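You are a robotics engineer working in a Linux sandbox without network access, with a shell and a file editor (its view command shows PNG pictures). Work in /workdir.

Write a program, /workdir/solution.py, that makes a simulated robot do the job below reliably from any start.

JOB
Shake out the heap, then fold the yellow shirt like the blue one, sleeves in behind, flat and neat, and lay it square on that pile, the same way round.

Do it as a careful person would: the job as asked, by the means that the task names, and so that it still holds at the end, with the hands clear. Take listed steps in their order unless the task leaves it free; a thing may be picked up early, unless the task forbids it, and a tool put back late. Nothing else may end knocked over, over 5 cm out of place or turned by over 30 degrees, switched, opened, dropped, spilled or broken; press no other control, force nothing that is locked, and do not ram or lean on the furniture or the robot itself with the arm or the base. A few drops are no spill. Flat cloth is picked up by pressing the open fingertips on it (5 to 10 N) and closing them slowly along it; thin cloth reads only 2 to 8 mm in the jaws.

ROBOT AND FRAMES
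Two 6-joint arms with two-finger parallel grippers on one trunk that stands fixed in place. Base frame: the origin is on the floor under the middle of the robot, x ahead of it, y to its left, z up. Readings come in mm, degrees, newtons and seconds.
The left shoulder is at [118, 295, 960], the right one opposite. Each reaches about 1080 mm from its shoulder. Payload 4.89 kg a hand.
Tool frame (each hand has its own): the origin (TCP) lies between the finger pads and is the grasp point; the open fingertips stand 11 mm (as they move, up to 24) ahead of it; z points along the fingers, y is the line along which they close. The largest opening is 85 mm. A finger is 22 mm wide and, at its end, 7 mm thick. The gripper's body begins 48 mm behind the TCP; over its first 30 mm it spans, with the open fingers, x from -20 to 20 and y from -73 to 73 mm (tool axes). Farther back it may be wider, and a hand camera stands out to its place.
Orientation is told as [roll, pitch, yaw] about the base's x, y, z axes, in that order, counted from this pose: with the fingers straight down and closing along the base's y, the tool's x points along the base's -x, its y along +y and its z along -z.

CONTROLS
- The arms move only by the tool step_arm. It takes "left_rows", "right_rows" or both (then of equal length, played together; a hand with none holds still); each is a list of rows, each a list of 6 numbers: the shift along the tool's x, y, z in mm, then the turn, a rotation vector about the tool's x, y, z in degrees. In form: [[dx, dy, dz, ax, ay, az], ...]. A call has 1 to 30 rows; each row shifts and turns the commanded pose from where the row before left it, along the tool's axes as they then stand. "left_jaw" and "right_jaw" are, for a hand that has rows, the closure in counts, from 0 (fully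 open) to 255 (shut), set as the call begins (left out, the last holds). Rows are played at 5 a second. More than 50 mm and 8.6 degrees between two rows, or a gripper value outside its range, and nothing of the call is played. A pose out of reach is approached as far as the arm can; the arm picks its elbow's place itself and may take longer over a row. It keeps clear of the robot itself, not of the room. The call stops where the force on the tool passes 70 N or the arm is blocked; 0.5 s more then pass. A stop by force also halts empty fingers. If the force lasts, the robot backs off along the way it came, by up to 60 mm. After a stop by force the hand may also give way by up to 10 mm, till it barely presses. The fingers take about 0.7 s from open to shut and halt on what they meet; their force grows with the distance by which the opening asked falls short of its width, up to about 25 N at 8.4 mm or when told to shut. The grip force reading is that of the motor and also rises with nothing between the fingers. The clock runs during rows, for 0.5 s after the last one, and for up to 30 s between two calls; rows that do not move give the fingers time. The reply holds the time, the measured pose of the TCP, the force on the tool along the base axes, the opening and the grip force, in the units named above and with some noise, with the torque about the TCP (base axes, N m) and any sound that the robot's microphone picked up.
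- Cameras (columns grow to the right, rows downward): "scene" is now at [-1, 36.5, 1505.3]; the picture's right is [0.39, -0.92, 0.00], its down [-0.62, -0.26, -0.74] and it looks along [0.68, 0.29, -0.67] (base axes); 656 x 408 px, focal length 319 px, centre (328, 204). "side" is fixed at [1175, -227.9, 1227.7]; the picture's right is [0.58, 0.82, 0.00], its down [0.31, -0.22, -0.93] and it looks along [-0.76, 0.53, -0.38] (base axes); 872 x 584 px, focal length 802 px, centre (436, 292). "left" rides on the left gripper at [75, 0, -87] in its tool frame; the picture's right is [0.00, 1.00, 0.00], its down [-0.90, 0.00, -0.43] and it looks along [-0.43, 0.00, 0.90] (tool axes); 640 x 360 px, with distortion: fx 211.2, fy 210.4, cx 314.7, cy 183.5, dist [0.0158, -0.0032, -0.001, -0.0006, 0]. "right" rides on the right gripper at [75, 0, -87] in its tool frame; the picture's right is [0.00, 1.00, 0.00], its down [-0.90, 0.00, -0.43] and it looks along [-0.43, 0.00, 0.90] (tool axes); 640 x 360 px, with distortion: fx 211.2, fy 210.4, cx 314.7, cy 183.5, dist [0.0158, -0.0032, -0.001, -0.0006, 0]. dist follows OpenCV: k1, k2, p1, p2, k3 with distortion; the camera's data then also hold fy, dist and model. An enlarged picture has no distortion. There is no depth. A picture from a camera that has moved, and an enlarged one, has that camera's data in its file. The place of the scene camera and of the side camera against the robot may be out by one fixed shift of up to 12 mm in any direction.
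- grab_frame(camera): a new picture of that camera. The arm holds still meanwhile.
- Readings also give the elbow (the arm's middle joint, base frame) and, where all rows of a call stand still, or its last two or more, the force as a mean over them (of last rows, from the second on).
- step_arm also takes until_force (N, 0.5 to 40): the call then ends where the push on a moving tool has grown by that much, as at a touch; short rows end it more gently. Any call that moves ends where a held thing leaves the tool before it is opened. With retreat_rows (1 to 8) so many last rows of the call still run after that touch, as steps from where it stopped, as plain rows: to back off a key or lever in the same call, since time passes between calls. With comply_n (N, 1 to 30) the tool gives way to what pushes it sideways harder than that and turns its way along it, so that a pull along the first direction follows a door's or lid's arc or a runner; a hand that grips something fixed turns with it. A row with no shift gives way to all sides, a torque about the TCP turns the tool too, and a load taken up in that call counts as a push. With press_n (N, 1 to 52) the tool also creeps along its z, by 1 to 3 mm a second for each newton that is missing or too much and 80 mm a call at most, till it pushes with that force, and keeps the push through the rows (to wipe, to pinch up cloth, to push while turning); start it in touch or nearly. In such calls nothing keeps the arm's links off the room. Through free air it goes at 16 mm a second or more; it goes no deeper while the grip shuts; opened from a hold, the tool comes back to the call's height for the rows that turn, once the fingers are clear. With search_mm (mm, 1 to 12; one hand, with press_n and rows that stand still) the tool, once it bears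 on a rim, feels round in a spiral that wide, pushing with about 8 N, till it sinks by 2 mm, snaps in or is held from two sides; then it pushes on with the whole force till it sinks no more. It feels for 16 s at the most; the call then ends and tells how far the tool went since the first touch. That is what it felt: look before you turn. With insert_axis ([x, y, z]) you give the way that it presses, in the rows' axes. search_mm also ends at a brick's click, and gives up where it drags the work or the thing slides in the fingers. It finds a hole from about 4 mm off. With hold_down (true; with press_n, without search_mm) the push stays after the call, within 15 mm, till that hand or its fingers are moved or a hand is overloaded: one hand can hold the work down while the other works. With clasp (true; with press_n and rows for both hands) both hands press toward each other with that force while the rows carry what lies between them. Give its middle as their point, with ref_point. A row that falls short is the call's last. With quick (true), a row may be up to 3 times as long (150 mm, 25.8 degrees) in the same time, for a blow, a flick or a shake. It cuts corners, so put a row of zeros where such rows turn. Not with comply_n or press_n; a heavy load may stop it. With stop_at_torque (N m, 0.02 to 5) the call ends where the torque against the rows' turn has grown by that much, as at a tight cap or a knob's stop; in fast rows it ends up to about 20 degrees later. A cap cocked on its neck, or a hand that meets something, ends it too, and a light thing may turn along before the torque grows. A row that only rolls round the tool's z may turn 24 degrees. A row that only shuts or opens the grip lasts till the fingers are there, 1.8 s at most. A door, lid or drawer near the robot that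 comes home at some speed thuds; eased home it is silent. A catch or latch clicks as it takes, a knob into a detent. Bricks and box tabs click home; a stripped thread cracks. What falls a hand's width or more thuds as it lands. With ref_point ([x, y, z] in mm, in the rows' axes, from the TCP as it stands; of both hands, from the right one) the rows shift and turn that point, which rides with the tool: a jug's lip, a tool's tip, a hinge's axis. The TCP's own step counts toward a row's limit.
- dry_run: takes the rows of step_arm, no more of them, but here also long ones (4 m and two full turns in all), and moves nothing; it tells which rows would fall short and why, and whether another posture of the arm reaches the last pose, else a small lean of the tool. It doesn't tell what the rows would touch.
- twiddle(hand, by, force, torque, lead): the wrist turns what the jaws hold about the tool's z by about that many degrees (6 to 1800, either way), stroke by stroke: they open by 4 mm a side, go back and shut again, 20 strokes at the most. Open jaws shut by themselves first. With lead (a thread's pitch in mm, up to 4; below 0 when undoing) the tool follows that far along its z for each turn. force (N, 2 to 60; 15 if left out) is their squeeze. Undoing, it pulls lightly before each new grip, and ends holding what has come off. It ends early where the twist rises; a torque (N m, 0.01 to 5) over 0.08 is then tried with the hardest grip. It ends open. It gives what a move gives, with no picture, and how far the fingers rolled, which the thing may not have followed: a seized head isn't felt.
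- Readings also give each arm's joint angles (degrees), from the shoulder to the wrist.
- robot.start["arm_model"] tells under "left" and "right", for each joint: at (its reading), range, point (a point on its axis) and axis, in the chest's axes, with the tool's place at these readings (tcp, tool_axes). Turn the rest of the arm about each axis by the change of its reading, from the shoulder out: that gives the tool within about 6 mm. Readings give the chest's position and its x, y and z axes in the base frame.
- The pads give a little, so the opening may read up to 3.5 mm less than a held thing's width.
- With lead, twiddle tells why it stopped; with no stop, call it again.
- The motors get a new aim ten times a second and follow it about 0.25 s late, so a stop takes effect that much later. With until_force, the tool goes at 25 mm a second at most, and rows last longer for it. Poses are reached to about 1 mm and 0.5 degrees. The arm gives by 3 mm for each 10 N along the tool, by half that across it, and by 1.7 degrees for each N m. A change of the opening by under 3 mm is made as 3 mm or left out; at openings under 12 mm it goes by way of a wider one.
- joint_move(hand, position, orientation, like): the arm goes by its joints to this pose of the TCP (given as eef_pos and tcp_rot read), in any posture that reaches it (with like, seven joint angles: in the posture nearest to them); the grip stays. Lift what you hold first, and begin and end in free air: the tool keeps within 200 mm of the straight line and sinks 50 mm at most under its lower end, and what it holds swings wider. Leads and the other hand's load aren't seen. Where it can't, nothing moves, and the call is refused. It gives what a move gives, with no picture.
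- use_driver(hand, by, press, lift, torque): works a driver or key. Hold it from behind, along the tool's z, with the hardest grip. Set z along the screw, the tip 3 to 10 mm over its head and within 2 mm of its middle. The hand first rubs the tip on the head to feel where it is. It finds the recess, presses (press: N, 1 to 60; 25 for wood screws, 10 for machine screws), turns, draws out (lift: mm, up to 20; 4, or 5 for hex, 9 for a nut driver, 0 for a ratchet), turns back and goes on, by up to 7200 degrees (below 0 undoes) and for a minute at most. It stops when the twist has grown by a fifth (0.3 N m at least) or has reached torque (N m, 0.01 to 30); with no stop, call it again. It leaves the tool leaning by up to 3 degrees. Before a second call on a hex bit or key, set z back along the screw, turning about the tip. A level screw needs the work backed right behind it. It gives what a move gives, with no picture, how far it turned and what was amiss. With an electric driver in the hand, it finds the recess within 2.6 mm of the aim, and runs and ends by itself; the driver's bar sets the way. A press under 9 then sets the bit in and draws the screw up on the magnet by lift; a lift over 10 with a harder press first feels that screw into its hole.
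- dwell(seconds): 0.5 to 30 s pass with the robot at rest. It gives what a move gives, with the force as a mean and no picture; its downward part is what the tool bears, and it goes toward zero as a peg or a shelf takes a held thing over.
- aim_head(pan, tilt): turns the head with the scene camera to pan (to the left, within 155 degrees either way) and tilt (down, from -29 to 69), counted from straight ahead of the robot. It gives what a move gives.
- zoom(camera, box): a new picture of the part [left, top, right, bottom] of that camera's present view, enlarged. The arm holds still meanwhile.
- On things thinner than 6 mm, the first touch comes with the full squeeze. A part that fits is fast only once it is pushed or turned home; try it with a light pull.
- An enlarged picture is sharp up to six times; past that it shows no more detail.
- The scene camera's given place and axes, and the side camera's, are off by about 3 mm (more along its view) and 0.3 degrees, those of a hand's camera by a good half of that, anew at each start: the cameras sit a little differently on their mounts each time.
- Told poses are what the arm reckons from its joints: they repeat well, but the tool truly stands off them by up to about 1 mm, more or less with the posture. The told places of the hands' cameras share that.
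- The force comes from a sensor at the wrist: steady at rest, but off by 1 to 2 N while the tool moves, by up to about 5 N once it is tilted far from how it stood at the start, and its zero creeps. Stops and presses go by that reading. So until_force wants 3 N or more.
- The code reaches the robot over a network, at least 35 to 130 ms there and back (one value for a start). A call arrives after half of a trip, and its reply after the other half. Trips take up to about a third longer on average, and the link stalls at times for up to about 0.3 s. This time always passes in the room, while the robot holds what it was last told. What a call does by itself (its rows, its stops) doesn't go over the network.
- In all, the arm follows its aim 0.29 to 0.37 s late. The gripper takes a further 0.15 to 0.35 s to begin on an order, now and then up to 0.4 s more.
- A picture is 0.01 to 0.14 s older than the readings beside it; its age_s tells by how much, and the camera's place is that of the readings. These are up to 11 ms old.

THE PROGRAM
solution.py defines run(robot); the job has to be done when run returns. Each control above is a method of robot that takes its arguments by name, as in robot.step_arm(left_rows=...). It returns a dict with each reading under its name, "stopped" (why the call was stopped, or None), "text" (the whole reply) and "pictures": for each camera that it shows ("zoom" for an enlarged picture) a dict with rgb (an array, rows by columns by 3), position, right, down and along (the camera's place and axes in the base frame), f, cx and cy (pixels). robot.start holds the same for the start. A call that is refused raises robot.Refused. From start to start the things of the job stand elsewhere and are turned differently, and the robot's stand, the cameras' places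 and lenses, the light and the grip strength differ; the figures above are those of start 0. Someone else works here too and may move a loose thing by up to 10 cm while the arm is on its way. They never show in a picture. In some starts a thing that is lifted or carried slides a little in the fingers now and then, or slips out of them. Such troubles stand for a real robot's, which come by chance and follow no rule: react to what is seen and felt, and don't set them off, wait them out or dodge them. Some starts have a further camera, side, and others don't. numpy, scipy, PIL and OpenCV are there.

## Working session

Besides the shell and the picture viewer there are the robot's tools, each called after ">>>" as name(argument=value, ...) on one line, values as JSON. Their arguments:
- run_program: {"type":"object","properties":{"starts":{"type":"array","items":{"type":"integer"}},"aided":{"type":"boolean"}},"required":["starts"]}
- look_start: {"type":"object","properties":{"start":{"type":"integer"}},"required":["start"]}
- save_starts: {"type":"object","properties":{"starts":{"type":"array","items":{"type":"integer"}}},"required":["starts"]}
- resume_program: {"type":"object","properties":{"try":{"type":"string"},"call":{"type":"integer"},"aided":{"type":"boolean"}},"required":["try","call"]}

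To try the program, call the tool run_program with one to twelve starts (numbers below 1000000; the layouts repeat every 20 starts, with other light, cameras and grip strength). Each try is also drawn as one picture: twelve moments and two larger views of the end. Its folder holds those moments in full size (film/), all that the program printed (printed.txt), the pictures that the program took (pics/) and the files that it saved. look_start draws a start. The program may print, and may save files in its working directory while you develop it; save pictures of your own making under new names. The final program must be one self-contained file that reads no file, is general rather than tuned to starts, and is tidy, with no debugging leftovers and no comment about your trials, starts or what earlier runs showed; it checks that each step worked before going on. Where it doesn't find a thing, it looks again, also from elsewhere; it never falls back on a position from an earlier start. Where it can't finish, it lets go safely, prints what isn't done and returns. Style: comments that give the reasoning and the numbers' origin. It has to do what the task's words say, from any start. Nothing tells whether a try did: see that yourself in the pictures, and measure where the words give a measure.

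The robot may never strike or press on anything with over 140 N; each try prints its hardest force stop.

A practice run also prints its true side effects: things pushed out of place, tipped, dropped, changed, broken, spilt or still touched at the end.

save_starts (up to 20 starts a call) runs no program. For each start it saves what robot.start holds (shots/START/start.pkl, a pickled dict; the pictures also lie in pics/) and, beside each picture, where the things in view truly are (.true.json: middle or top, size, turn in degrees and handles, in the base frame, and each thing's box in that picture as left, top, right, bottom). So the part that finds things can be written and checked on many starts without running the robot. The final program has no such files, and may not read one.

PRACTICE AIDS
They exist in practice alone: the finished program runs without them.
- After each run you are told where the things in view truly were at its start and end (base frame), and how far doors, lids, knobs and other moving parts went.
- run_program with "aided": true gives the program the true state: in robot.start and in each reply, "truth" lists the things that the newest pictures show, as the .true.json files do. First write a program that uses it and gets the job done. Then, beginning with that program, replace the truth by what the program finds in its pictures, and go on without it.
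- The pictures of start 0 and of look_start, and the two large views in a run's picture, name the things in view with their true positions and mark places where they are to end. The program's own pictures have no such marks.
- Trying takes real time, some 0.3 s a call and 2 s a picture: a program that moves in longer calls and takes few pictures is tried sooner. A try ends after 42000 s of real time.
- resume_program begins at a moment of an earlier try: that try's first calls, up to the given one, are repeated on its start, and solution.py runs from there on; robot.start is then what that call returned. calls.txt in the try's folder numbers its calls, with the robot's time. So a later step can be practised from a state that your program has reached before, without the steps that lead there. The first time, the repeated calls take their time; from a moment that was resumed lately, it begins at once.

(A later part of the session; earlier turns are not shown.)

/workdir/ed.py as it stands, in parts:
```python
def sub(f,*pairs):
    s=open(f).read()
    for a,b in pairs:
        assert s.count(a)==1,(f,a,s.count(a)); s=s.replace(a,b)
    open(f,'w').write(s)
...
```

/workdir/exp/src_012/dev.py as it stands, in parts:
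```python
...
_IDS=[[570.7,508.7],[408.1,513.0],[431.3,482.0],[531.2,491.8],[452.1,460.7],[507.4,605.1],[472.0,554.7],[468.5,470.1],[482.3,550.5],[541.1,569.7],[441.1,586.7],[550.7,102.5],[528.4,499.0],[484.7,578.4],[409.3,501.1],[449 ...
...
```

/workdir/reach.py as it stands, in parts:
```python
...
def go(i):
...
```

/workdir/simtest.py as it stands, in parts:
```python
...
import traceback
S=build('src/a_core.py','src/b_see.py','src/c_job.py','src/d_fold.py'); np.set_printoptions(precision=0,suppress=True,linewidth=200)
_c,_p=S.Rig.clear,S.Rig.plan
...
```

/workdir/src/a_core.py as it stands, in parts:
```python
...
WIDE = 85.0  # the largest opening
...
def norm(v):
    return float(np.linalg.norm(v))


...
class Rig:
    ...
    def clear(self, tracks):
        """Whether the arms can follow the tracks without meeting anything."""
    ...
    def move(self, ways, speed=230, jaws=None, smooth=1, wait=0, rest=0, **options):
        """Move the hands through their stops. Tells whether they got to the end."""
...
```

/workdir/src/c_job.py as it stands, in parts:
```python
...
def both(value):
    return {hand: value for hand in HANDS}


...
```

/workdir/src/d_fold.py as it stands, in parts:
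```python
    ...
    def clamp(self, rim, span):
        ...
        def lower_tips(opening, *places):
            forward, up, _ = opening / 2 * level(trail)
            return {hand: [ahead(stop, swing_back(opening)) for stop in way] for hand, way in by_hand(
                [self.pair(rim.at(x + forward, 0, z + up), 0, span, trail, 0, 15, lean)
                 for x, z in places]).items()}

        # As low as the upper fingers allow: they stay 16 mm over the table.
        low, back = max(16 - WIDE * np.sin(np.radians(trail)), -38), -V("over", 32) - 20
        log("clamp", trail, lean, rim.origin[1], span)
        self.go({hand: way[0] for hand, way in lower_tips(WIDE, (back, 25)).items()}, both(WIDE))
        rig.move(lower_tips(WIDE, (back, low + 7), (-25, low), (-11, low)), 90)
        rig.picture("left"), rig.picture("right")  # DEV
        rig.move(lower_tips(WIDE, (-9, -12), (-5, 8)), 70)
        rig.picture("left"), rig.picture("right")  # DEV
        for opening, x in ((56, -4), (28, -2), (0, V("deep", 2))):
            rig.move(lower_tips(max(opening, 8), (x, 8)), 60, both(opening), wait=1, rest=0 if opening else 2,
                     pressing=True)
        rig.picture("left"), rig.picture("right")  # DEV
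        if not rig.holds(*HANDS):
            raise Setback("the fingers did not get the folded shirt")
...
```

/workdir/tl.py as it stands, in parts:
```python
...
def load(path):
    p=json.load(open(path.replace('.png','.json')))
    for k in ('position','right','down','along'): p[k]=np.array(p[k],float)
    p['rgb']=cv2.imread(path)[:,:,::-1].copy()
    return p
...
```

```bash
cd /workdir; cat src/c_job.py; cat src/dev.py src/vars.py mk.sh
```

```text
# ---------------------------------------------------------------- the job

HANG = vec(700, 80, 1590)  # as high as both arms reach, in full view of the head
# Heading and lean of a hand that holds the cloth up there, and of one that takes its end.
HOLD = {"left": (-25, 75), "right": (40, 85)}
TAKE = {"left": (-22, 72), "right": (55, 72)}


def both(value):
    return {hand: value for hand in HANDS}


def by_hand(stops):
    """From a list of stops, each with a pose for every hand, to a way for every hand."""
    return {hand: [stop[hand] for stop in stops] for hand in stops[0]}


def raised(start, height):
    return start + pose(height * UP)


class Job:
    def __init__(self, robot):
        self.rig = Rig(robot)
        self.hem = None  # the frame of the shirt as it lies

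    # ---- looking round

    def aside(self, hand):
        """Out of the cameras' way, but over the table in case cloth clings to the hand."""
        return pose((max(self.rig.edge + 20, 470), {"left": 720, "right": -230}[hand], 1080),
                    {"left": 0, "right": 30}[hand])

    def go(self, goals, jaws=None):
        """Send empty hands to these poses by way of free air; a hand with none steps aside."""
        rig, ways = self.rig, {}
        for hand in HANDS:
            start, goal = rig.aim[hand], goals.get(hand, self.aside(hand))
            ways[hand] = [raised(end, max(rig.table + 110 - end[2], 0)) for end in (start, goal)]
            ways[hand].append(goal)
        if not rig.travel(ways, jaws):
            raise Setback("a hand was stopped on its way")

    def look_down(self, hand, target, heading, height=540):
        """A picture from above, with `target` 16 degrees over the picture's middle, clear
        of the fingers. Where the arm can't get right above, it looks from nearer by."""
        for back in range(0, 700, 30):
            eye = pose(target + height * UP - back * level(heading), heading,
                       np.degrees(np.arctan2(back, height)) + 16 - 25.5)
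            stand = eye + pose(axes_of(eye) @ vec(-75, 0, 87 + TIPS))
            if Postures(hand, stand[None]).easy[0]:
                self.go({hand: stand}, {hand: WIDE})
                return self.rig.picture(hand)
        raise Setback("a thing lies out of the arms' reach")

    def feel_height(self, hand, point):
        """Lower the shut fingertips from `point` till they touch."""
        rig = self.rig
        start = rig.settle({hand: pose(point, heading_of(point - shoulder(hand)))}, True)[0]
        if not start:
            raise Setback("a thing lies out of the arms' reach")
        self.go(start, {hand: 0})
        rig.play(rig.tracks({hand: [raised(start[hand], -140)]}, 25), until_force=3)
        if not rig.reading["stopped"]:
            raise Setback("nothing was felt under the hand")
        touch = rig.measured(hand)
        return touch[2] - 11 * abs(np.sin(np.radians(touch[4])))

    def feel_edge(self, seen):
        """The x of the table's near edge, felt with the side of the shut fingertips."""
        rig = self.rig
        start = pose((seen - 36, 120, rig.table - 12))
        self.go({"left": raised(start, 35)}, {"left": 0})
        rig.move({"left": [start]}, 25, until_force=4)
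        rig.move({"left": [rig.aim["left"] + pose((50, 0, 0))]}, 12, until_force=3)
        touch = rig.measured("left")
        if not rig.reading["stopped"] or touch[2] > rig.table - 6:
            raise Setback("the table's edge was not felt")
        rig.move({"left": [touch + pose((-15, 0, 30))]})
        log("edge", seen, touch[0] + 11)
        return touch[0] + 11

    def overview(self, colour, z):
        """The middle of the largest patch of a colour, as the head sees it at height z.
        The robot's own blue caps are off the table."""
        self.go({})
        for pan in (18, -15, 45):
            if pan != 18:
                self.rig.turn_head(pan, 38)
            grid = workspace(z)
            mask = opened(colour(self.rig.picture("scene").colours(grid)), 5)
            labels, _ = ndimage.label(mask)
            rim = np.concatenate([labels[0], labels[-1], labels[:, 0], labels[:, -1]])
            points = grid[largest(mask & ~np.isin(labels, rim) if colour is blue else mask)]
            if pan != 18:
                self.rig.turn_head(18, 38)
            if len(points) > 300:
                return points.mean(0)
        raise Setback(f"the {colour.__name__} shirt was not found")

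    def survey(self):
        """Find the table's height and near edge, and the pile."""
        rig = self.rig
        self.go({})
        rig.turn_head(18, 38)
        for y in (260, 0, 520):
            self.go({"left": pose((570, y, 1170), 0, 0)})
            view = rig.picture("left")
            height = height_of_laundry(rig.overview, view)
            if height:
                break
        else:
            raise Setback("the shirts were not found")
        heap, pile = self.overview(yellow, height), self.overview(blue, height)
        grid, bare = bare_top(view, height - 40, heap)
        spots = grid[ndimage.binary_erosion(bare, disc(29)) & (grid[..., 1] > 100)]
        if not len(spots):
            raise Setback("no bare place was found on the table")
        spot = spots[np.argmin(np.linalg.norm(spots - vec(550, 600, height), axis=1))]
        rig.table = self.feel_height("left", at_height(spot, height + 10))
        grid, bare = bare_top(view, rig.table, heap)
        self.rig.edge = self.feel_edge(np.median(grid[np.argmax(bare, axis=0), 0, 0][bare.any(0)]))
        self.find_pile(pile)
        pile, rig.pile = rig.pile.middle, None
        self.find_pile(at_height(pile, self.feel_height("right", pile + 35 * UP)))

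    def find_pile(self, near):
        for heading, height in ((20, 340), (50, 480), (-10, 480)):
            pile = Pile.seen_in(self.look_down("right", near, heading, height), near)
            if pile:
                self.rig.pile = pile
                return
            near = self.overview(blue, near[2])
        raise Setback("the pile could not be made out")

    # ---- from the heap to both cuffs
    # Whatever it hangs from, a long-sleeved shirt's lowest point is a cuff or a corner of
    # the hem; from either of those, the lowest is a cuff.

    @staticmethod
    def lookout(hand, z):
        return ahead(pose(at_height(HANG, z), *TAKE[hand]), -140)

    @staticmethod
    def holding(hand, point):
        return ahead(pose(point, *HOLD[hand]), TIPS)

    def lift_heap(self, attempt):
        """Take the heap well inside its outline, each time elsewhere, and hang it up.
        Returns the hand that has it."""
        rig = self.rig
        near = self.overview(yellow, rig.table + 25)
        hand = "left" if near[1] > -20 else "right"
        cloth = Cloth(self.look_down(hand, near, -20 * SIDE[hand], 380), near)
        if cloth.area < 5000:
            return None
        depth = cloth.depth(cloth.mask & (rig.pile.distance(cloth.grid) > 0))
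        inside = cloth.grid[depth >= min(depth.max() * .8, 35)]
        wanted = inside.mean(0) + min(attempt, 1) * 50 * level(100 * attempt)
        spot = inside[np.argmin(np.linalg.norm(inside - wanted, axis=1))]
        for hand in V("pickers", ("right", "left")):
            grasp = rig.settle({hand: pose(at_height(spot, rig.table + 22),
                                           heading_of(spot - shoulder(hand)))}, True)[0]
            way = grasp and rig.plan({hand: [raised(ahead(grasp[hand], -60), 20), grasp[hand]]})
            if way:
                break
        else:
            raise Setback("the shirt lies out of reach")
        self.go({hand: way[hand][0]}, {hand: 42})
        rig.move(way, 120)
        rig.grip({hand: 0})
        if not rig.holds(hand):
            return None
        free = OTHER[hand]
        stand = self.lookout(free, 1200)
        lifted = rig.plan({hand: [pose(at_height(.8 * spot + .2 * HANG, rig.table + 330),
                                       rig.aim[hand][3], 30)]})[hand]
        rig.move({hand: lifted + [self.holding(hand, HANG)],
                  free: [.7 * rig.aim[free] + .3 * stand, stand]}, 500, {free: WIDE}, smooth=5)
        return hand

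    def take_lowest(self, holder):
        """The free hand takes the lowest end. Returns the hands' distance."""
        rig, hand = self.rig, OTHER[holder]
        for attempt in range(5):
            head = rig.close_up([HANG + vec(0, y, z) for y in (-170, 170) for z in (-150, -850)])
            ends = hanging_ends(head, HANG)
            if not ends or not rig.holds(holder):
                return None
            end, width = lowest_end(head, rig.picture(hand), HANG)
            if end is None or end[2] > ends[0][0][2] + 110:
                rig.move({hand: [self.lookout(hand, max(ends[0][0][2], rig.table + 150))]}, 500)
                continue
            end[2] = max(end[2] + 10, rig.table + 135)
            if width > 58:  # two ends side by side: take one of them
                end += 38 * level(TAKE[hand][0] + 90 + 180 * attempt)
            grasp = ahead(pose(end, *TAKE[hand]), TIPS + 4)
            rig.move(rig.plan({hand: [ahead(grasp, -80), grasp]}))
            rig.grip({hand: 0}, 6)
            if rig.holds(*HANDS):
                return norm((rig.aim[hand] - rig.aim[holder])[:3])
            rig.move({hand: [ahead(rig.aim[hand], -75), self.lookout(hand, end[2])]},
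                     jaws={hand: WIDE}, rest=3)
        return None

    def hand_over(self, holder, distance):
        """Let the cloth down onto the other hand, which then hangs it up."""
        rig, hand = self.rig, OTHER[holder]
        gap, side = min(.8 * distance, 300), SIDE[holder]
        top = self.holding(hand, vec(700, 200, 1330))
        low = pose(top[:3] + gap * vec(0, .9 * side, -.3), -50 * side, 45)
        rising, sinking = (rig.aim[hand] + top) / 2, (rig.aim[holder] + low) / 2
        sinking[:3] = rising[:3] + gap * vec(0, .75 * side, .6)
        rig.move(rig.plan({hand: [rising, top], holder: [sinking, low]}), 450)
        rig.grip({holder: WIDE}, 3)
        away, stand = ahead(rig.aim[holder], -90), self.lookout(holder, rig.table + 160)
        rig.move({hand: [raised(top, 40), self.holding(hand, at_height(HANG, 1400)),
                         self.holding(hand, HANG)],
                  holder: [away, .6 * away + .4 * stand, stand]}, 520, smooth=7)

    def take_cuffs(self, attempt):
        """Returns the span from cuff to cuff. No other two points lie over 640 mm apart."""
        holder = self.lift_heap(attempt)
        for _ in range(4):
            span = holder and self.take_lowest(holder)
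            if not span:
                break
            if span > 640:
                return span
            self.hand_over(holder, span)
            holder = OTHER[holder]
        raise Setback("the cuffs were not caught")

    # ---- shaking out

    @staticmethod
    def cuff_stop(middle, span, slope=0, lean=45):
        """The hands `span` apart, the left one higher by `slope` degrees."""
        half = span / 2 * vec(0, *level(slope)[:2])
        return {"left": pose(middle + half, -35, lean), "right": pose(middle - half, 50, lean)}

    def matched(self, stops):
        """The hands' ways through the stops, with each camera on the side where it is now."""
        return {hand: np.array(way) if abs(nearest(way[0][3] - self.rig.aim[hand][3], 0)) < 90
                else half_turned(np.array(way)) for hand, way in by_hand(stops).items()}

    def carry(self, stops, speed, down=False, **options):
        """Move what the hands hold through the stops, and make sure they still have it.
        Where it is put `down`, the last stop keeps its tilt if it can."""
        ways = self.matched(stops)
        ways = down and self.rig.plan(ways, [len(stops) - 1]) or self.rig.plan(ways)
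        arrived = self.rig.move(ways, speed, **options)
        if not self.rig.holds(*stops[0]):
            raise Setback("the shirt slipped out of the fingers")
        if not arrived:
            raise Setback("a hand was stopped on its way")

    def snap(self, middle, span, sways):
        """Let the shirt sag and snap it taut, once for each sway along x."""
        rig, stops = self.rig, []
        for sway in sways:
            stops += [self.cuff_stop(middle + vec(share * sway, 0, z), span - slack)
                      for share, z, slack in ((0, 0, 110), (-.8, -50, 220), (-.8, -50, 220),
                                              (0, 25, 0), (.8, 25, 0))]
        stops += [self.cuff_stop(middle, span)] * 2
        rig.play({hand: np.array(way) for hand, way in by_hand(stops).items()}, quick=True)
        if not rig.holds(*HANDS):
            raise Setback("the shirt slipped out of the fingers")

    def shake_out(self, span):
        """Spread the sleeves and shake till the body hangs free. It may have come to
        ride on the line of the sleeves; then tipping that line the other way throws it off."""
        rig, middle = self.rig, vec(690, 200, 1230)
        upright = 90 * np.sign(rig.aim["left"][2] - rig.aim["right"][2])
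        start, end, stops = dict(rig.aim), self.cuff_stop(middle, span), []
        for share in (.25, .5, .75):
            centre = (1 - share) * (start["left"] + start["right"])[:3] / 2 + share * middle
            stops.append(self.cuff_stop(centre, .96 * span, (1 - share) * upright))
            for hand in HANDS:
                stops[-1][hand][3:] = ((1 - share) * start[hand] + share * end[hand])[3:]
        self.carry(stops + [end], 400)
        for attempt in range(5):
            if attempt and attempt % 2 == V("tip_parity", 0):
                self.carry([self.cuff_stop(middle - vec(0, 120, 0) * share, .97 * span,
                                           -.8 * share * upright, 45 + 30 * share)
                            for share in (.33, .67, 1, .67, .33, 0)], 450, smooth=2)
                upright = -upright
            self.snap(middle, span, (70, -70, 70, 70) if attempt else (40, -40))
            view = rig.close_up([middle + vec(0, y, z) for y in (-300, 300) for z in (20, -420)])
            if hem_hangs_free(view, rig.aim["left"][:3], rig.aim["right"][:3]):
                return
        raise Setback("the body stayed wound round the sleeves")

    def lay_by_cuffs(self, span):
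        """Touch the hem down and draw the body out from it, away from the robot."""
        rig = self.rig
        spot = vec(max(self.rig.edge + 30, 520), max(rig.pile.middle[1] + 410, 280), rig.table)
        self.carry([self.cuff_stop(spot + vec(x, 0, z), span - slack, lean=lean)
                    for x, z, slack, lean in ((10, 440, 20, 45), (10, 340, 20, 45),
                                              (290, 130, 30, 30), (380, 80, 190, 0))],
                   330, smooth=3)
        rig.grip(both(WIDE), 3)
        # A cuff may cling to a finger: flick it off, then rise straight.
        rig.play({hand: np.array([rig.aim[hand] + pose((0, SIDE[hand] * y, z)) for y, z in
                                  ((-25, 45), (35, 10), (-25, 60), (35, 25), (0, 110))])
                  for hand in HANDS}, quick=True)
        self.hem = Frame(spot + vec(100, 0, 0), 0)



# ======== development wrapper
import time as _time, traceback as _tb
_LOG=[None]; VAR={}
def V(name,default): return VAR.get(name,default)
_IDS=[[570.7,508.7],[408.1,513.0],[431.3,482.0],[531.2,491.8],[452.1,460.7],[507.4,605.1],[472.0,554.7],[468.5,470.1],[482.3,550.5],[541.1,569.7],[441.1,586.7],[550.7,102.5],[528.4,499.0],[484.7,578.4],[409.3,501.1],[449.3,632.1],[420.5,474.0],[505.9,550.2],[388.9,545.3],[406.3,433.1]]
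def _r(x):
    if isinstance(x,np.ndarray): return np.round(x,1).tolist()
    if isinstance(x,(float,np.floating)): return round(float(x),2)
    if isinstance(x,(list,tuple)): return [_r(y) for y in x]
    if isinstance(x,dict): return {k:_r(y) for k,y in x.items()}
    return x
def log(*a):
    if _LOG[0] is None: _LOG[0]=open('log.txt','a')
    print(*[_r(x) for x in a],file=_LOG[0],flush=True)
class _Late(BaseException): pass
class _Spy:
    def __init__(s,r): s._r=r; s.start=r.start; s.Refused=r.Refused; s.n=0; s.t0=_time.time(); s.shirt=None; s.pile=None
    def __getattr__(s,name):
        f=getattr(s._r,name)
        def call(**k):
            if LIMIT<_time.time()-T0 and _time.time()-s.t0>LIMIT-600: raise _Late()
            r=f(**k); s.n+=1
            o={a:b for a,b in k.items() if not a.endswith('rows') and a!='box'}
            hs=[h for h in HANDS if h+'_rows' in k and h+'_eef_pos' in r]
            who='>'.join(x.name for x in _tb.extract_stack() if x.filename.endswith('solution.py') and x.name not in('run','call','play','move','travel','picture','close_up'))
            log(f"#{s.n} {who} {name[:4]} {len(k[hs[0]+'_rows']) if hs else ''} {o} t={r.get('clock')} real={_time.time()-s.t0:.0f}",*[f"| {h[0]} {[round(x) for x in r[h+'_eef_pos']]} {[round(x) for x in r[h+'_tcp_rot']]} F{r[h+'_ft_force']} w{r[h+'_gripper_width']}" for h in hs], ('STOP '+r['stopped'][:110]) if r.get('stopped') else '')
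            extra=[l for l in r.get('text','').split('\n') if (l.split(':')[0] not in r or 'short' in l or 'sound' in l or 'heard' in l) and l!=r.get('stopped') and 'allow a turn' not in l]
            if extra and hs: log('    TEXT',' / '.join(extra)[:300])
            for t in r.get('truth') or []:
                if t['name']=='yellow shirt' and r.get('pictures'): s.shirt=t; log('    truth',{a:t[a] for a in t if a not in('name','box')})
                if t['name']=='folded blue shirt' and r.get('pictures'): s.pile=t
            return r
        return call
_run=run
def run(robot):
    d=np.linalg.norm(np.array(_IDS)-robot.start['left_eef_pos'][:2],axis=1); VAR.clear()
    if d.min()<3: VAR.update(globals().get('VARS',{}).get(int(d.argmin()),{}))
    log('VAR',VAR)
    try: _run(_Spy(robot))
    except _Late: print('cut by wall limit')
    except Exception: log(_tb.format_exc()); print(_tb.format_exc()[-120:])


_A,_B,_C=dict(last=(36,22,0)),dict(last=(44,14,8),near=-24),dict(last=(46,28,0),near=-32)
VARS={0:dict(_A,slant=14,reach=154,pat=1),6:dict(_A,slant=10,reach=140),13:dict(_A,slant=17,reach=165,hem_t=78),
 3:dict(_B,slant=14,reach=165,pat=1),7:dict(_B,slant=10,reach=154,hem_t=78),15:dict(_B,slant=17,reach=140,short=14),
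 4:dict(_C,slant=14,reach=140,pat=1,short=14),10:dict(_C,slant=10,reach=165),17:dict(cross=1,stop=1),
 9:dict(slant=14,hem_t=78,pat=1),18:dict(slant=17,depth=.9),19:dict(slant=6,depth=1.1,reach=145)}
_inspect,_first=Job.inspect,Job.fold_first_side
def _pat(self):
    _inspect(self)
    if V('pat',0):
        rig,p=self.rig,self.hem
        w=rig.plan({'right':[pose(p.at(-60,0,50),p.heading)]},[0],True); self.go({'right':w['right'][0]},{'right':70})
        for a in(0,45):
            q=w['right'][0]+pose(a*level(p.heading)); rig.move({'right':[q,raised(q,-50),raised(q,-50),q]},100,pressing=True)
        _inspect(self)
Job.inspect=_pat
def _stop(self,*a):
    if V('stop',0): raise Setback('planned stop')
    _first(self,*a)
Job.fold_first_side=_stop
#!/bin/bash
# usage: mk.sh LIMIT_SECONDS files...
L=$1; shift
( cat "$@" /workdir/src/dev.py; echo "T0=$(date +%s); LIMIT=$L" ) > /workdir/solution.py
```

```bash
cd /workdir; cat src/b_see.py; cat reach.py
```

```text
# ---------------------------------------------------------------- seeing

class View:
    """A picture with its camera."""

    def __init__(self, picture):
        self.data = picture
        self.rgb = np.ascontiguousarray(picture["rgb"])
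        self.eye = vec(*picture["position"])

    def pixels(self, points):
        data, rays = self.data, points - self.eye
        depth = np.maximum(rays @ vec(*data["along"]), 1e-3)
        x, y = rays @ vec(*data["right"]) / depth, rays @ vec(*data["down"]) / depth
        if data.get("dist") is not None:
            k1, k2, p1, p2, k3 = data["dist"]
            x, y = np.clip(x, -2, 2), np.clip(y, -2, 2)  # the model holds in the picture only
            r2 = x * x + y * y
            gain = 1 + r2 * (k1 + r2 * (k2 + r2 * k3))
            x, y = (x * gain + 2 * p1 * x * y + p2 * (r2 + 2 * x * x),
                    y * gain + 2 * p2 * x * y + p1 * (r2 + 2 * y * y))
        return np.stack([data["f"] * x + data["cx"],
                         data.get("fy", data["f"]) * y + data["cy"]], axis=-1)

    def colours(self, grid):
        """The picture as it falls on a grid of points: RGB from 0 to 1, black outside it."""
        where = np.clip(self.pixels(grid), -9, 9999).astype(np.float32)
        smooth = cv2.GaussianBlur(self.rgb.astype(np.float32) / 255, (0, 0), 0.7)
        return cv2.remap(smooth, where[..., 0], where[..., 1], cv2.INTER_LINEAR)


def coloured(rgb, hues, saturation):
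    hue, strength, value = cv2.split(cv2.cvtColor(rgb, cv2.COLOR_RGB2HSV))
    return ((hue - hues[0]) % 360 < hues[1] - hues[0]) & (strength > saturation) & (value > 0.07)


def yellow(rgb):
    """The shirt's hue is 36 to 46 degrees, up to 60 where overexposed; wood lies under 33."""
    return coloured(rgb, (33, 62), 0.47)


def blue(rgb):
    return coloured(rgb, (195, 250), 0.22)


def red(rgb):
    return coloured(rgb, (-15, 20), 0.5)


def disc(diameter):
    size = int(diameter) | 1
    return cv2.getStructuringElement(cv2.MORPH_ELLIPSE, (size, size))


def opened(mask, diameter):
    return cv2.morphologyEx(mask.astype(np.uint8), cv2.MORPH_OPEN, disc(diameter)) > 0


def largest(mask):
    """The largest patch of a mask with its holes filled."""
    labels, count = ndimage.label(mask)
    if not count:
        return mask
    return ndimage.binary_fill_holes(labels == 1 + np.argmax(np.bincount(labels.ravel())[1:]))


def plane(origin, down, right, rows, columns):
    """A grid of points: origin + row * down + column * right."""
    return origin + rows[:, None, None] * down + columns[None, :, None] * right


def hanging_ends(view, top):
    """The lower ends of the cloth that hangs from `top`, as seen on the upright plane
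    through it: for each the middle of its last 30 mm, and its width."""
    step, band = 3.0, 10
    grid = plane(top, -UP, level(heading_of(top - view.eye) - 90),
                 np.arange(0, 840, step), np.arange(-240, 240, step))
    labels, _ = ndimage.label(opened(yellow(view.colours(grid)), 3))
    mask = (labels > 0) & (np.bincount(labels.ravel())[labels] * step ** 2 > 1500)
    bottom = np.where(mask.any(0), len(mask) - 1 - np.argmax(mask[::-1], axis=0), -1)
    bottom[[0, -1]] = -1
    unused, ends = bottom.copy(), []
    while unused.max() > 30 and len(ends) < 4:
        first = last = int(np.argmax(unused))
        row = bottom[first]
        while row - band <= bottom[first - 1] <= row:
            first -= 1
        while row - band <= bottom[last + 1] <= row:
            last += 1
        unused[max(first - 3, 0):last + 4] = -1
        if max(bottom[first - 1], bottom[last + 1]) < row and last - first >= 3:
            window = np.s_[row - band:row + 1, first:last + 1]
            ends.append((grid[window][mask[window]].mean(0), (last - first + 1) * step))
    return ends


def crossing(first_view, first_point, second_view, second_point):
    """Where the second view's ray passes closest to the first's, and how far apart they are."""
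    one, two = first_point - first_view.eye, second_point - second_view.eye
    s, t = np.linalg.lstsq(np.c_[one, -two], second_view.eye - first_view.eye, rcond=None)[0]
    point = second_view.eye + t * two
    return point, norm(first_view.eye + s * one - point)


def lowest_end(head_view, hand_view, top):
    """The lowest hanging end that both cameras agree on, and its width for the hand."""
    found = []
    for (seen, _), (felt, width) in itertools.product(hanging_ends(head_view, top),
                                                      hanging_ends(hand_view, top)):
        point, gap = crossing(head_view, seen, hand_view, felt)
        if gap < 35 and norm((point - top)[:2]) < 170:
            scale = norm(point - hand_view.eye) / norm(felt - hand_view.eye)
            found.append((point[2] + gap, point, width * scale))
    return min(found, key=lambda end: end[0])[1:] if found else (None, None)


def floor_plan(middle, reach, step, heading=0.0):
    """A level square grid round `middle`; rows run along `heading`, columns to its left."""
    steps = np.arange(-reach, reach + step / 2, step)
    return plane(middle, level(heading), level(heading + 90), steps, steps)


def workspace(z, step=5.0):
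    """A grid over all that the arms can reach ahead of the robot."""
    return plane(vec(0, 0, z), level(0), level(90),
                 np.arange(250, 1100, step), np.arange(-450, 800, step))


def height_of_laundry(first_view, second_view):
    """The height at which the yellow and blue patches of two views fall on each other."""
    def overlap(z):
        one, two = (view.colours(workspace(z, 10)) for view in (first_view, second_view))
        return sum(np.sum(colour(one) & colour(two)) / (1 + np.sum(colour(two)))
                   for colour in (yellow, blue))
    best = max(range(500, 950, 10), key=overlap)
    return best if overlap(best) > 0.5 else None


def bare_top(view, z, known):
    """The grid and mask of the bare table top: all that is tinted like the surroundings of
    the point `known`. Shade changes the log tint by under 0.05; the floor's is 0.35 off."""
    grid = workspace(z)
    rgb = view.colours(grid)
    tint = np.log(rgb[..., 1:] + .01) - np.log(rgb[..., :1] + .01)
    seen = (rgb.sum(2) > .2) & ~yellow(rgb) & ~blue(rgb)
    sample = seen & (np.linalg.norm(grid - at_height(known, z), axis=2) < 170)
    if not sample.any():
        return grid, sample
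    alike = np.linalg.norm(tint - np.median(tint[sample], axis=0), axis=2) < .17
    return grid, largest(opened(alike & seen, 3)) & alike


class Pile:
    """The pile's top: its middle, the heading to its collar, its length and its width."""

    def __init__(self, middle, heading, length, width):
        self.middle, self.heading, self.length, self.width = middle, heading, length, width

    @classmethod
    def seen_in(cls, view, near):
        """The pile in a view from above, or None if no whole oblong of blue is there.
        Its top is domed, with the outline 20 mm lower."""
        grid = floor_plan(near - 20 * UP, 260, 2)
        points = grid[largest(opened(blue(view.colours(grid)), 9))]
        if len(points) < 3000:
            return None
        (x, y), sides, angle = cv2.minAreaRect(points[:, :2].astype(np.float32))
        if len(points) * 4 < .88 * sides[0] * sides[1]:
            return None
        ways = [cls(vec(x, y, near[2]), nearest(angle + 90 * quarter, 0),
                    sides[quarter % 2], sides[1 - quarter % 2]) for quarter in range(4)]
        return max(ways, key=lambda pile: pile.seams(view))

    def seams(self, view):
        """How much fine line work shows where the collar would be."""
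        grid = plane(self.middle, level(self.heading), level(self.heading + 90),
                     np.arange(.12 * self.length, .43 * self.length),
                     np.arange(-.3 * self.width, .3 * self.width))
        light = np.log(view.colours(grid).sum(2) + .03)
        return np.std(cv2.GaussianBlur(light, (0, 0), 2) - cv2.GaussianBlur(light, (0, 0), 6))

    def distance(self, points):
        """The level distance to it; the shirts below may stand out by 12 mm."""
        offsets = points - self.middle
        return np.hypot(*(np.maximum(abs(offsets @ level(self.heading + angle)) - size / 2 - 12, 0)
                          for angle, size in ((0, self.length), (90, self.width))))


class Cloth:
    """The yellow shirt as it lies round `near`, seen from above."""

    STEP = 2.0

    # Half of a crew neck and its shoulder in mm: along the shirt, and out from its middle.
    NECKLINE = np.array([(0, -10), (0, 10), (4, 30), (11, 40), (19, 50), (12, 62), (6, 75),
                         (0, 88), (-6, 100)])

    def __init__(self, view, near):
        self.grid = floor_plan(near, 440, self.STEP)
        self.rgb = view.colours(self.grid)
        self.mask = largest(opened(yellow(self.rgb), 3))
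        self.points = self.grid[self.mask]
        self.area = len(self.points) * self.STEP ** 2

    def depth(self, mask):
        return self.STEP * cv2.distanceTransform(mask.astype(np.uint8), cv2.DIST_L2, 5)

    def trunk(self):
        """The points of what is over 100 mm wide, which leaves out the sleeves. The 24 mm
        more put back the corners."""
        return self.grid[self.mask & (self.depth(self.depth(self.mask) < 50) < 74)]

    def end_corners(self, heading):
        """The left and right corners of the trunk's end that points toward `heading`."""
        points = self.trunk()
        if not len(points):
            raise Setback("the shirt's body was not in sight")
        along = points @ level(heading)
        points = points[along > along.max() - 90]
        return [points[np.argsort(points @ level(heading + angle))[-3:]].mean(0)
                for angle in (45, -45)]

    @staticmethod
    def limits(keys, values, stations):
        picks = [values[abs(keys - station) < 3] for station in stations]
        if not all(len(pick) for pick in picks):
            raise Setback("the shirt does not lie as it was put down")
        return np.array([(pick.min(), pick.max()) for pick in picks]).T

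    def sides(self, frame, stations):
        """How far to the right the left edge and the right edge lie, at these places along."""
        return self.limits(*frame.local(self.points), stations)

    def ends(self, frame, stations):
        """How far along the cloth begins and ends, at these places to the right."""
        return self.limits(*frame.local(self.points)[::-1], stations)

    def neck(self, hem, width):
        """The frame in which NECKLINE best fits the outline of the right shoulder, and the
        mean misfit from the collar's tip on. A body is about 1.33 times as long as its hem is wide."""
        off_outline = np.minimum(self.depth(self.mask) + self.depth(~self.mask) - self.STEP, 14)
        shifts = np.array(list(itertools.product(np.arange(-26, 27, 2.), repeat=2)))
        motif = self.grid[largest(opened(self.mask & red(self.rgb), 3))]
        if len(motif) > 100:  # the print is centred, so it shows which way the body runs
            hem = Frame(hem.origin, heading_of(motif.mean(0) - hem.origin))
        origins = hem.at(1.33 * width + shifts[:, :1], shifts[:, 1:])
        fits = []
        for turn in range(-16, 17, 4):
            line = Frame(vec(0, 0, 0), hem.heading + turn).at(*self.NECKLINE.T[..., None])
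            cells = (origins[:, None] + line - self.grid[0, 0])[..., :2] / self.STEP
            misfit = ndimage.map_coordinates(off_outline, cells.T, order=1, cval=14)
            cost = misfit.mean(0) + np.sum((shifts / (25, 16)) ** 2, axis=1) + (turn / 14) ** 2
            best = np.argmin(cost)
            fits.append((cost[best], Frame(origins[best], hem.heading + turn),
                         misfit[4:, best].mean()))
        return min(fits, key=lambda fit: fit[0])[1:]


def squared(frame, stations, rights):
    """The frame moved sideways and turned onto the line through most of these places."""
    first, second = np.triu_indices(len(stations), 3)
    slope = np.median((rights[second] - rights[first]) / (stations[second] - stations[first]))
    return frame.moved(0, np.median(rights - slope * stations), -np.degrees(np.arctan(slope)))


def hanging_sheet(view, left, right):
    """The cloth that hangs between two points, seen on their upright plane in steps of
    3 mm: its outline's mask, and the mask of its yellow."""
    grid = plane((left + right) / 2, -UP, level(heading_of(right - left)),
                 np.arange(0, 600, 3.), np.arange(-210, 210, 3.))
    cloth = yellow(view.colours(grid))
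    return largest(opened(cloth, 3)), cloth


def hem_hangs_free(view, left_cuff, right_cuff):
    """Held by its cuffs, the shirt drapes over its armpits. A free body ends in a level
    hem about a third of the span wide, and nearly as far down."""
    mask, _ = hanging_sheet(view, left_cuff, right_cuff)
    depth = 3 * (len(mask) - np.argmax(mask[::-1], axis=0) - np.median(np.argmax(mask, axis=0)))
    depth, span = depth * mask.any(0), norm(left_cuff - right_cuff)
    return depth.max() > .27 * span and .32 < 3 * np.sum(depth > depth.max() - 45) / span < .45


"""whole program, kinematics only; cloth states replayed from a recorded own-sim run. reach.py rec | reach.py [k=v,..] [layouts]"""
from simtest import *
import mock,re
J=[0]
def caller():
    f=sys._getframe(); o=[]
    while f: o.append(f.f_code.co_name); f=f.f_back
    return next((n for n in o if n in('hang_by_hem','find_fold_line','fold_second_side','tuck_in','fold_in_half','bring_to_edge','clamp','inspect')),None),'look_down' in o,J[0].hem is not None and J[0].hem.heading>140
def frame(f): return np.array([lv(f.heading),lv(f.heading+90),(0,0,1)])
def rec():
    S.VAR["slant"]=16; m=Sim(5,c=16,mut=.35); j=ready(S,m); hem=S.vec(635,317,730); m.c.flat(hem[:2],183,1); m.dwell(.2); j.hem=S.Frame(hem,0); D={}; J[0]=j; pic=j.rig.picture; cu=j.rig.close_up
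    def spy(c): D[caller()]=(m.c.X[:,:3]-j.hem.origin)@frame(j.hem).T; return pic(c)
    def spy2(p):
        if sys._getframe(1).f_code.co_name=='hang_by_hem': D['hang']=m.c.X[:,:3].copy()
        return cu(p)
    j.rig.picture=spy; j.rig.close_up=spy2; j.fold_and_stack(); pickle.dump(D,open('/tmp/replay.pkl','wb')); print(list(D))
class Replay(Sim):
    def step_arm(s,**k): r=Mock.step_arm(s,**k); s.q=dict(s.p); s.w={h:r[h+'_gripper_width'] for h in H}; return r
    def render(s,*a): return Sim.render(s,*a) if s.late else Mock.render(s,*a)
def go(i):
    D=pickle.load(open('/tmp/replay.pkl','rb')); S.VAR.update(VAR); m=Replay(i,c=16); m.late=False; S._LOG[0]=open(f'/tmp/mock{i}.txt','w'); j=S.Job(S._Spy(m)); pic=j.rig.picture; cu=j.rig.close_up; n=[S.V('up',1)<0]; J[0]=j; rs=np.random.RandomState(i+100*S.V('seed',0)); t=time.process_time()
    def spy(c):
        k=caller()
        if k[0]: m.late=True; f=j.hem.moved(*rs.uniform(-1,1,3)*(12,12,4)*S.V('noise',1)*k[1]*(1-.7*k[2])); m.c.X[:,:3]=D[k]@frame(f)+f.origin
        return pic(c)
    def spy2(p):
        if sys._getframe(1).f_code.co_name=='hang_by_hem':
            m.c.X[:,:3]=D['hang']
            if n[0]: n[0]=False; m.c.X[:,:2]=(1400,440)-m.c.X[:,:2]
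        return cu(p)
    j.rig.picture=spy; j.rig.close_up=spy2; j.tauten=lambda a,b,span,c:span+11
    try: j.survey(); span=j.take_cuffs(0); j.shake_out(span); j.lay_by_cuffs(span); j.fold_and_stack(); print(i,'ok',m.r['clock'],'cpu',round(time.process_time()-t-m.cpu,1),flush=True)
    except Exception as e:
        print(i,repr(e),[f.name+':%d'%f.lineno for f in traceback.extract_tb(e.__traceback__)][2:],*[re.sub(r'\.\d+','',l)[:200] for l in open(f'/tmp/mock{i}.txt').read().split('\n') if l.startswith('WHY')][-1:],flush=True)
if __name__=='__main__':
    if sys.argv[1:]==['rec']: rec()
    else: VAR=eval('dict(%s)'%','.join(a for a in sys.argv[1:] if '=' in a)); pmap(go,[int(a) for a in sys.argv[1:] if '=' not in a] or range(20))
```

```bash
cd /workdir; export OMP_NUM_THREADS=1 OPENBLAS_NUM_THREADS=1; cat ed.py; python3 - <<'E'
from ed import *
sub('src/d_fold.py',("""        self.go({hand: way[0] for hand, way in lower_tips(WIDE, (back, 25)).items()}, both(WIDE))
        rig.move(lower_tips(WIDE, (back, low + 7), (-25, low), (-11, low)), 90)
""","""        self.go({hand: way[0] for hand, way in lower_tips(WIDE, (70, 75)).items()}, both(WIDE))
        rig.move(lower_tips(WIDE, (back + 10, 60), (back, 25)))
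        rig.move(lower_tips(WIDE, (back, low + 7), (-25, low), (-11, low)), 90)
"""))
E
for s in 0 1; do timeout 200 python3 reach.py seed=$s 2>&1 | grep -v " ok " | cut -c1-330 | head -8; done
```

```text
def sub(f,*pairs):
    s=open(f).read()
    for a,b in pairs:
        assert s.count(a)==1,(f,a,s.count(a)); s=s.replace(a,b)
    open(f,'w').write(s)
def between(f,a,b,new):
    s=open(f).read(); i=s.index(a); j=s.index(b,i); open(f,'w').write(s[:i]+new+s[j:])
```

```bash
cd /workdir; export OMP_NUM_THREADS=1 OPENBLAS_NUM_THREADS=1; timeout 200 python3 reach.py seed=2 2>&1 | cut -c1-200 | head -20; ls shots; python3 - <<'E'
import pickle,glob
for d in sorted(glob.glob('shots/*/start.pkl'),key=lambda s:int(s.split('/')[1])):
    k=int(d.split('/')[1])
    if k>=20 or k<3: print(k,pickle.load(open(d,'rb'))['left_eef_pos'])
E
```

```text
1 ok 190.9 cpu 1.0
0 ok 190.8 cpu 1.1
2 ok 190.4 cpu 1.0
3 ok 190.8 cpu 1.0
4 ok 190.7 cpu 1.0
5 ok 191.1 cpu 1.1
6 ok 191.4 cpu 1.0
7 ok 190.4 cpu 1.0
8 ok 189.7 cpu 1.0
9 ok 191.4 cpu 1.0
10 ok 191.2 cpu 1.0
11 ok 189.2 cpu 1.1
12 ok 191.7 cpu 1.1
13 ok 192.3 cpu 1.0
14 ok 191.8 cpu 1.1
15 ok 192.2 cpu 1.0
16 ok 191.6 cpu 1.0
17 ok 190.7 cpu 1.0
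18 ok 190.8 cpu 1.0
19 ok 191.2 cpu 1.0
0
1
10
11
12
13
14
15
16
17
18
19
2
3
4
5
6
7
8
9
0 [570.7, 508.7, 1086.3]
1 [408.1, 513.0, 1036.6]
2 [431.3, 482.0, 1035.6]
```

>>> save_starts(starts=[21,22,25,28,30,31,32,34,36,37,39,20])

```text
shots/21: start.pkl, pics/000_scene.true.json, pics/000_right.true.json, pics/000_left.true.json, pics/000_side.true.json
shots/22: start.pkl, pics/000_scene.true.json, pics/000_right.true.json, pics/000_left.true.json, pics/000_side.true.json
shots/25: start.pkl, pics/000_scene.true.json, pics/000_right.true.json, pics/000_left.true.json, pics/000_side.true.json
shots/28: start.pkl, pics/000_scene.true.json, pics/000_right.true.json, pics/000_left.true.json, pics/000_side.true.json
shots/30: start.pkl, pics/000_scene.true.json, pics/000_right.true.json, pics/000_left.true.json, pics/000_side.true.json
shots/31: start.pkl, pics/000_scene.true.json, pics/000_right.true.json, pics/000_left.true.json, pics/000_side.true.json
shots/32: start.pkl, pics/000_scene.true.json, pics/000_right.true.json, pics/000_left.true.json, pics/000_side.true.json
shots/34: start.pkl, pics/000_scene.true.json, pics/000_right.true.json, pics/000_left.true.json, pics/000_side.true.json
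shots/36: start.pkl, pics/000_scene.true.json, pics/000_right.true.json, pics/000_left.true.json, pics/000_side.true.json
shots/37: start.pkl, pics/000_scene.true.json, pics/000_right.true.json, pics/000_left.true.json, pics/000_side.true.json
shots/39: start.pkl, pics/000_scene.true.json, pics/000_right.true.json, pics/000_left.true.json, pics/000_side.true.json
shots/20: start.pkl, pics/000_scene.true.json, pics/000_right.true.json, pics/000_left.true.json, pics/000_side.true.json
```

```bash
cd /workdir; python3 - <<'E'
import pickle,glob,json
for k in [20,21,22,25,28,30,31,32,34,36,37,39]:
    for q in (k-20,k):
        s=pickle.load(open(f'shots/{q}/start.pkl','rb')); t=json.load(open(f'shots/{q}/pics/000_scene.true.json'))
        t=t if isinstance(t,list) else t.get('things',t)
        print(q,s['left_eef_pos'],s['right_eef_pos'],[(x['name'][:6],[round(v) for v in x.get('middle',x.get('top',[0]))]) for x in t if 'shirt' in x['name']])
E
```

```text
0 [570.7, 508.7, 1086.3] [558.1, -46.5, 1014.7] [('yellow', [0]), ('folded', [0]), ('folded', [0])]
20 [507.6, 621.1, 1011.9] [472.7, 36.2, 1089.7] [('yellow', [0]), ('folded', [0]), ('folded', [0])]
1 [408.1, 513.0, 1036.6] [560.5, -9.0, 1038.2] [('yellow', [0]), ('folded', [0]), ('folded', [0])]
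21 [441.8, 536.5, 1005.3] [557.3, 58.5, 1025.1] [('yellow', [0]), ('folded', [0]), ('folded', [0])]
2 [431.3, 482.0, 1035.6] [560.6, 9.9, 1059.5] [('yellow', [0]), ('folded', [0]), ('folded', [0])]
22 [477.0, 568.5, 1083.7] [560.1, 16.0, 1058.9] [('yellow', [0]), ('folded', [0]), ('folded', [0])]
5 [507.4, 605.1, 1032.7] [558.6, 43.1, 1053.3] [('yellow', [0]), ('folded', [0]), ('folded', [0])]
25 [454.1, 445.0, 1078.9] [472.7, 40.9, 1066.9] [('yellow', [0]), ('folded', [0]), ('folded', [0])]
8 [482.3, 550.5, 1039.1] [559.6, -28.0, 1049.2] [('yellow', [0]), ('folded', [0]), ('folded', [0])]
28 [420.0, 434.0, 1048.5] [560.7, -1.0, 1026.0] [('yellow', [0]), ('folded', [0]), ('folded', [0])]
10 [441.1, 586.7, 1067.6] [560.5, -9.5, 1018.1] [('yellow', [0]), ('folded', [0]), ('folded', [0])]
30 [397.6, 481.7, 1037.5] [555.3, 70.2, 1032.6] [('yellow', [0]), ('folded', [0]), ('folded', [0])]
11 [550.7, 102.5, 1037.7] [541.8, -507.1, 1088.6] [('yellow', [0]), ('folded', [0]), ('folded', [0])]
31 [644.3, 58.6, 999.7] [545.2, -534.3, 1053.3] [('yellow', [0]), ('folded', [0]), ('folded', [0])]
12 [528.4, 499.0, 1043.0] [560.2, -14.6, 1067.9] [('yellow', [0]), ('folded', [0]), ('folded', [0])]
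32 [433.0, 579.0, 1019.3] [560.4, -17.6, 1002.2] [('yellow', [0]), ('folded', [0]), ('folded', [0])]
14 [409.3, 501.1, 1050.6] [471.4, 53.0, 1067.6] [('yellow', [0]), ('folded', [0]), ('folded', [0])]
34 [348.7, 490.8, 1021.8] [554.7, 81.8, 1014.1] [('yellow', [0]), ('folded', [0]), ('folded', [0])]
16 [420.5, 474.0, 1065.1] [469.3, 66.3, 993.3] [('yellow', [0]), ('folded', [0]), ('folded', [0])]
36 [422.7, 548.9, 1030.7] [560.5, 10.2, 988.2] [('yellow', [0]), ('folded', [0]), ('folded', [0])]
17 [505.9, 550.2, 1011.8] [560.3, -1.9, 1068.0] [('yellow', [0]), ('folded', [0]), ('folded', [0])]
37 [505.1, 518.6, 1036.4] [558.5, 41.1, 1050.9] [('yellow', [0]), ('folded', [0]), ('folded', [0])]
19 [406.3, 433.1, 1047.2] [470.9, 54.1, 1062.4] [('yellow', [0]), ('folded', [0]), ('folded', [0])]
39 [407.5, 502.2, 1059.3] [554.8, 78.4, 1031.3] [('yellow', [0]), ('folded', [0]), ('folded', [0])]
```

```bash
cd /workdir; python3 - <<'E'
import pickle,glob,json
t=json.load(open(f'shots/20/pics/000_scene.true.json')); print(json.dumps(t)[:1500])
for k in [20,21,22,25,28,30,31,32,34,36,37,39]:
    o=[]
    for q in (k-20,k):
        t=json.load(open(f'shots/{q}/pics/000_scene.true.json'))
        t=t if isinstance(t,list) else t.get('things',t)
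        for x in t:
            if x['name'] in('folded blue shirt','yellow shirt'): o.append([ (x[a] if not isinstance(x[a],list) else [round(v) for v in x[a]]) for a in x if a.startswith(('mid','top','turn','cent','pos'))])
    print(k,o)
E
```

```text
{"time_s": 0.0, "things": [{"name": "yellow shirt", "centre": [749.0, 329.0, 753.0], "corners": [[845.0, 306.0, 754.0], [760.0, 447.0, 736.0], [655.0, 361.0, 754.0], [770.0, 244.0, 737.0]], "top_z": 800.0, "own_corners": [[662.0, 290.0, 732.0], [660.0, 359.0, 733.0], [748.0, 403.0, 743.0], [812.0, 296.0, 735.0]], "lies_open": 0.2, "neck": [771.0, 384.0, 732.0], "box": [350, 174, 392, 211]}, {"name": "folded blue shirt", "centre": [675.0, -61.0, 768.0], "size": [184.0, 183.0, 26.0], "yaw": -80.0, "tilt": 0, "foot_top_z": [756.0, 781.0], "box": [433, 219, 488, 271]}, {"name": "folded white shirt", "centre": [668.0, -57.0, 743.0], "size": [184.0, 183.0, 26.0], "yaw": -82.0, "tilt": 0, "foot_top_z": [729.0, 757.0], "box": [432, 247, 484, 277]}]}
20 [[[749, 329, 753], 800.0], [[675, -61, 768]], [[749, 329, 753], 800.0], [[675, -61, 768]]]
21 [[[694, 342, 754], 818.0], [[657, -83, 768]], [[694, 342, 754], 818.0], [[657, -83, 768]]]
22 [[[694, 342, 754], 818.0], [[760, -40, 768]], [[694, 342, 754], 818.0], [[760, -40, 768]]]
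25 [[[644, 292, 754], 818.0], [[692, -93, 768]], [[644, 292, 754], 818.0], [[692, -93, 768]]]
28 [[[644, 292, 754], 818.0], [[584, -126, 768]], [[644, 292, 754], 818.0], [[584, -126, 768]]]
30 [[[706, 348, 754], 818.0], [[670, -32, 768]], [[706, 347, 754], 818.0], [[670, -32, 768]]]
31 [[[814, -187, 754], 818.0], [[539, -173, 768]], [[814, -187, 754], 818.0], [[539, -173, 768]]]
32 [[[651, 311, 753], 800.0], [[661, -80, 768]], [[651, 311, 753], 800.0], [[661, -80, 768]]]
34 [[[694, 342, 754], 818.0], [[675, -44, 768]], [[694, 342, 754], 818.0], [[675, -44, 768]]]
36 [[[701, 361, 753], 800.0], [[734, -69, 768]], [[701, 361, 753], 800.0], [[734, -69, 768]]]
37 [[[651, 311, 753], 800.0], [[619, -99, 768]], [[651, 311, 753], 800.0], [[619, -99, 768]]]
39 [[[694, 342, 754], 818.0], [[686, -91, 768]], [[694, 342, 754], 818.0], [[686, -91, 768]]]
```

```bash
cd /workdir; export OMP_NUM_THREADS=1 OPENBLAS_NUM_THREADS=1; cat > mk.sh <<'E'
#!/bin/bash
# usage: mk.sh LIMIT_SECONDS files...
L=$1; shift
( cat "$@" /workdir/src/dev.py; echo "T0=$(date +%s); LIMIT=$L"; python3 -c "
import pickle,glob
print('_IDS=',{int(d.split('/')[-2]):list(pickle.load(open(d,'rb'))['left_eef_pos'][:2]) for d in glob.glob('/workdir/shots/*/start.pkl')})" ) > /workdir/solution.py
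E
python3 - <<'E'
from ed import *
s=open('src/dev.py').read().split('\n')
s=[l if not l.startswith('_IDS=') else '_IDS={}' for l in s]
open('src/dev.py','w').write('\n'.join(s))
sub('src/dev.py',("""    d=np.linalg.norm(np.array(_IDS)-robot.start['left_eef_pos'][:2],axis=1); VAR.clear()
    if d.min()<3: VAR.update(globals().get('VARS',{}).get(int(d.argmin()),{}))
""","""    VAR.clear()
    for k,p in _IDS.items():
        if np.linalg.norm(np.array(p)-robot.start['left_eef_pos'][:2])<1: VAR.update(globals().get('VARS',{}).get(k,{}))
"""))
E
cat > src/vars.py <<'E'


_H2=dict(half_in=13,half_z=14,half_trail=42,half_sweep=55,short=0)
_H3=dict(half_in=16,half_open=36,half_z=20,half_trail=25,half_sweep=45,short=-4)
VARS={20:dict(slant=8),21:dict(_H2,slant=6,over=38),22:dict(_H3,slide_n=7,deep=8,reach=162),
 25:dict(slant=5,over=38,deep=6),28:dict(_H2,slide_n=7,reach=160,near=-14),30:dict(_H3,slide_n=3,over=28,last_z=16,last_trail=-40),
 31:dict(over=36,reach=160),32:dict(_H2,slant=10,narrower=50,near=10),34:dict(slide_open=76,slide_n=5,last_trail=-40,sweep=55),
 36:dict(_H3,slant=6,over=36,narrower=28,last_open=50),37:dict(slide_n=5,slide_open=40,near=-10,last_z=16),39:dict(_H2,slant=7,trail=35,deep=-2)}
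E
./mk.sh 11500 src/a_core.py src/b_see.py src/c_job.py src/d_fold.py src/vars.py; tail -2 solution.py | cut -c1-200; python3 -c "import solution"; timeout 250 python3 reach.py seed=3 over=38,slide_open=76,narrower=28,last_trail=-40,half_trail=42,half_z=14,last_z=16,deep=8 2>&1 | grep -v " ok " | cut -c1-330 | head -8; timeout 250 python3 reach.py seed=4 over=28,narrower=50,trail=35,near=-14 2>&1 | grep -v " ok " | cut -c1-330 | head -8
```

```text
T0=1798766776; LIMIT=11500
_IDS= {3: [531.2, 491.8], 39: [407.5, 502.2], 8: [482.3, 550.5], 5: [507.4, 605.1], 17: [505.9, 550.2], 21: [441.8, 536.5], 9: [541.1, 569.7], 2: [431.3, 482.0], 11: [550.7, 102.5], 25: [454.1, 445.0]
```

```bash
cd /workdir; export OMP_NUM_THREADS=1 OPENBLAS_NUM_THREADS=1; cat simfin.py; timeout 560 python3 simfin.py 3 5:c=18 2>&1 | cut -c1-260 | tail -24
```

```text
"""own sim from the state after the first side (cached): simfin.py layout[:k=v] ..."""
from simtest import *
import os
class Done(Exception): pass
def one(arg):
    i,*o=arg.split(':'); i=int(i); S.VAR.clear(); S.VAR.update(eval('dict(%s)'%','.join(o))); c=S.V('c',16); m=Sim(i,c=c,mut=.35); lg=f'/tmp/fin{sys.argv.index(arg)}.txt'; j=ready(S,m,log=lg); ims=[]; f=f'/tmp/side_{i}_{c}.pkl'
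    def shot(*a): im=m.c.top(*a,pile=m.pile); cv2.putText(im,f'{arg} {m.c.X[:,2].max()-730:.0f}',(2,12),0,.4,(255,255,255)); ims.append(im)
    try:
        if not os.path.exists(f):
            hem=S.vec(max(EDGE[i]+37,520)+115,max(m.pm[1]+410,280),730); m.c.flat(hem[:2],183,1); m.dwell(.2); j.hem=S.Frame(hem,0); j.finish=lambda:0; j.fold_and_stack(); del j.finish; j.go({})
            pickle.dump((m.c.X,j.hem.origin,j.length,j.half),open(f,'wb'))
        else: m.c.flat((1500,1500),0,1); m.asleep=True; j.go({}); m.c.X[:],o,j.length,j.half=pickle.load(open(f,'rb')); j.hem=S.Frame(o,90)
        look=j.look_at
        def spy(p,*a): o=look(p,*a); k=2 if not ims else 1.5; shot(p,0,(250*k,270*k),k); return o
        pic=j.rig.picture
        def spy2(c):
            o=pic(c)
            if sys._getframe(1).f_code.co_name=='clamp' and c=='right': ims.append(np.ascontiguousarray(cv2.resize(o.rgb[60:310,180:450,::-1],(270,250))))
            return o
        j.rig.picture=spy2; j.look_at=spy; j.finish(); r='ok'
    except Exception as e: S.log(traceback.format_exc()); r=repr(e)
    print(arg,r,*[l[:130] for l in open(lg).read().split('\n') if l.startswith(('final','top','packet','clamp','pouch','WHY'))],sep=' | ',flush=True)
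    shot(m.pm,m.ph,(250,270),1) if r=='ok' else shot((700,250),0,(750,810),3)
    return (ims[2:]+[ims[0]*0]*7)[:7]
if __name__=='__main__': sheet(sum(pmap(one,sys.argv[1:]),[]),7,'/workdir/v/a.png')
3 | ok | top [346.34, -20.48] 353.84 2.21 169.44 | WHY reach right 0 4 [542.2, 312.9, 750.3, 3.9, 12.0, -20.0] 812.37 | packet [612.6, 311.9, 730.0] 94.33 176.74 180.58 520.0 -92.61 | packet [505.3, 153.1, 730.0] 180.95 160.0 177.2 520.0 14.73 | packet [487.5,
5:c=18 | ok | top [339.72, -9.96] 352.93 1.42 163.96 | WHY reach right 1 4 [540.1, 329.7, 757.7, -4.4, 18.0, -20.0] 827.42 | packet [592.8, 301.2, 730.0] 86.72 170.19 168.19 420.0 -172.85 | packet [397.7, 81.7, 730.0] 176.09 157.82 166.49 420.0 22.32 | clamp 3
```

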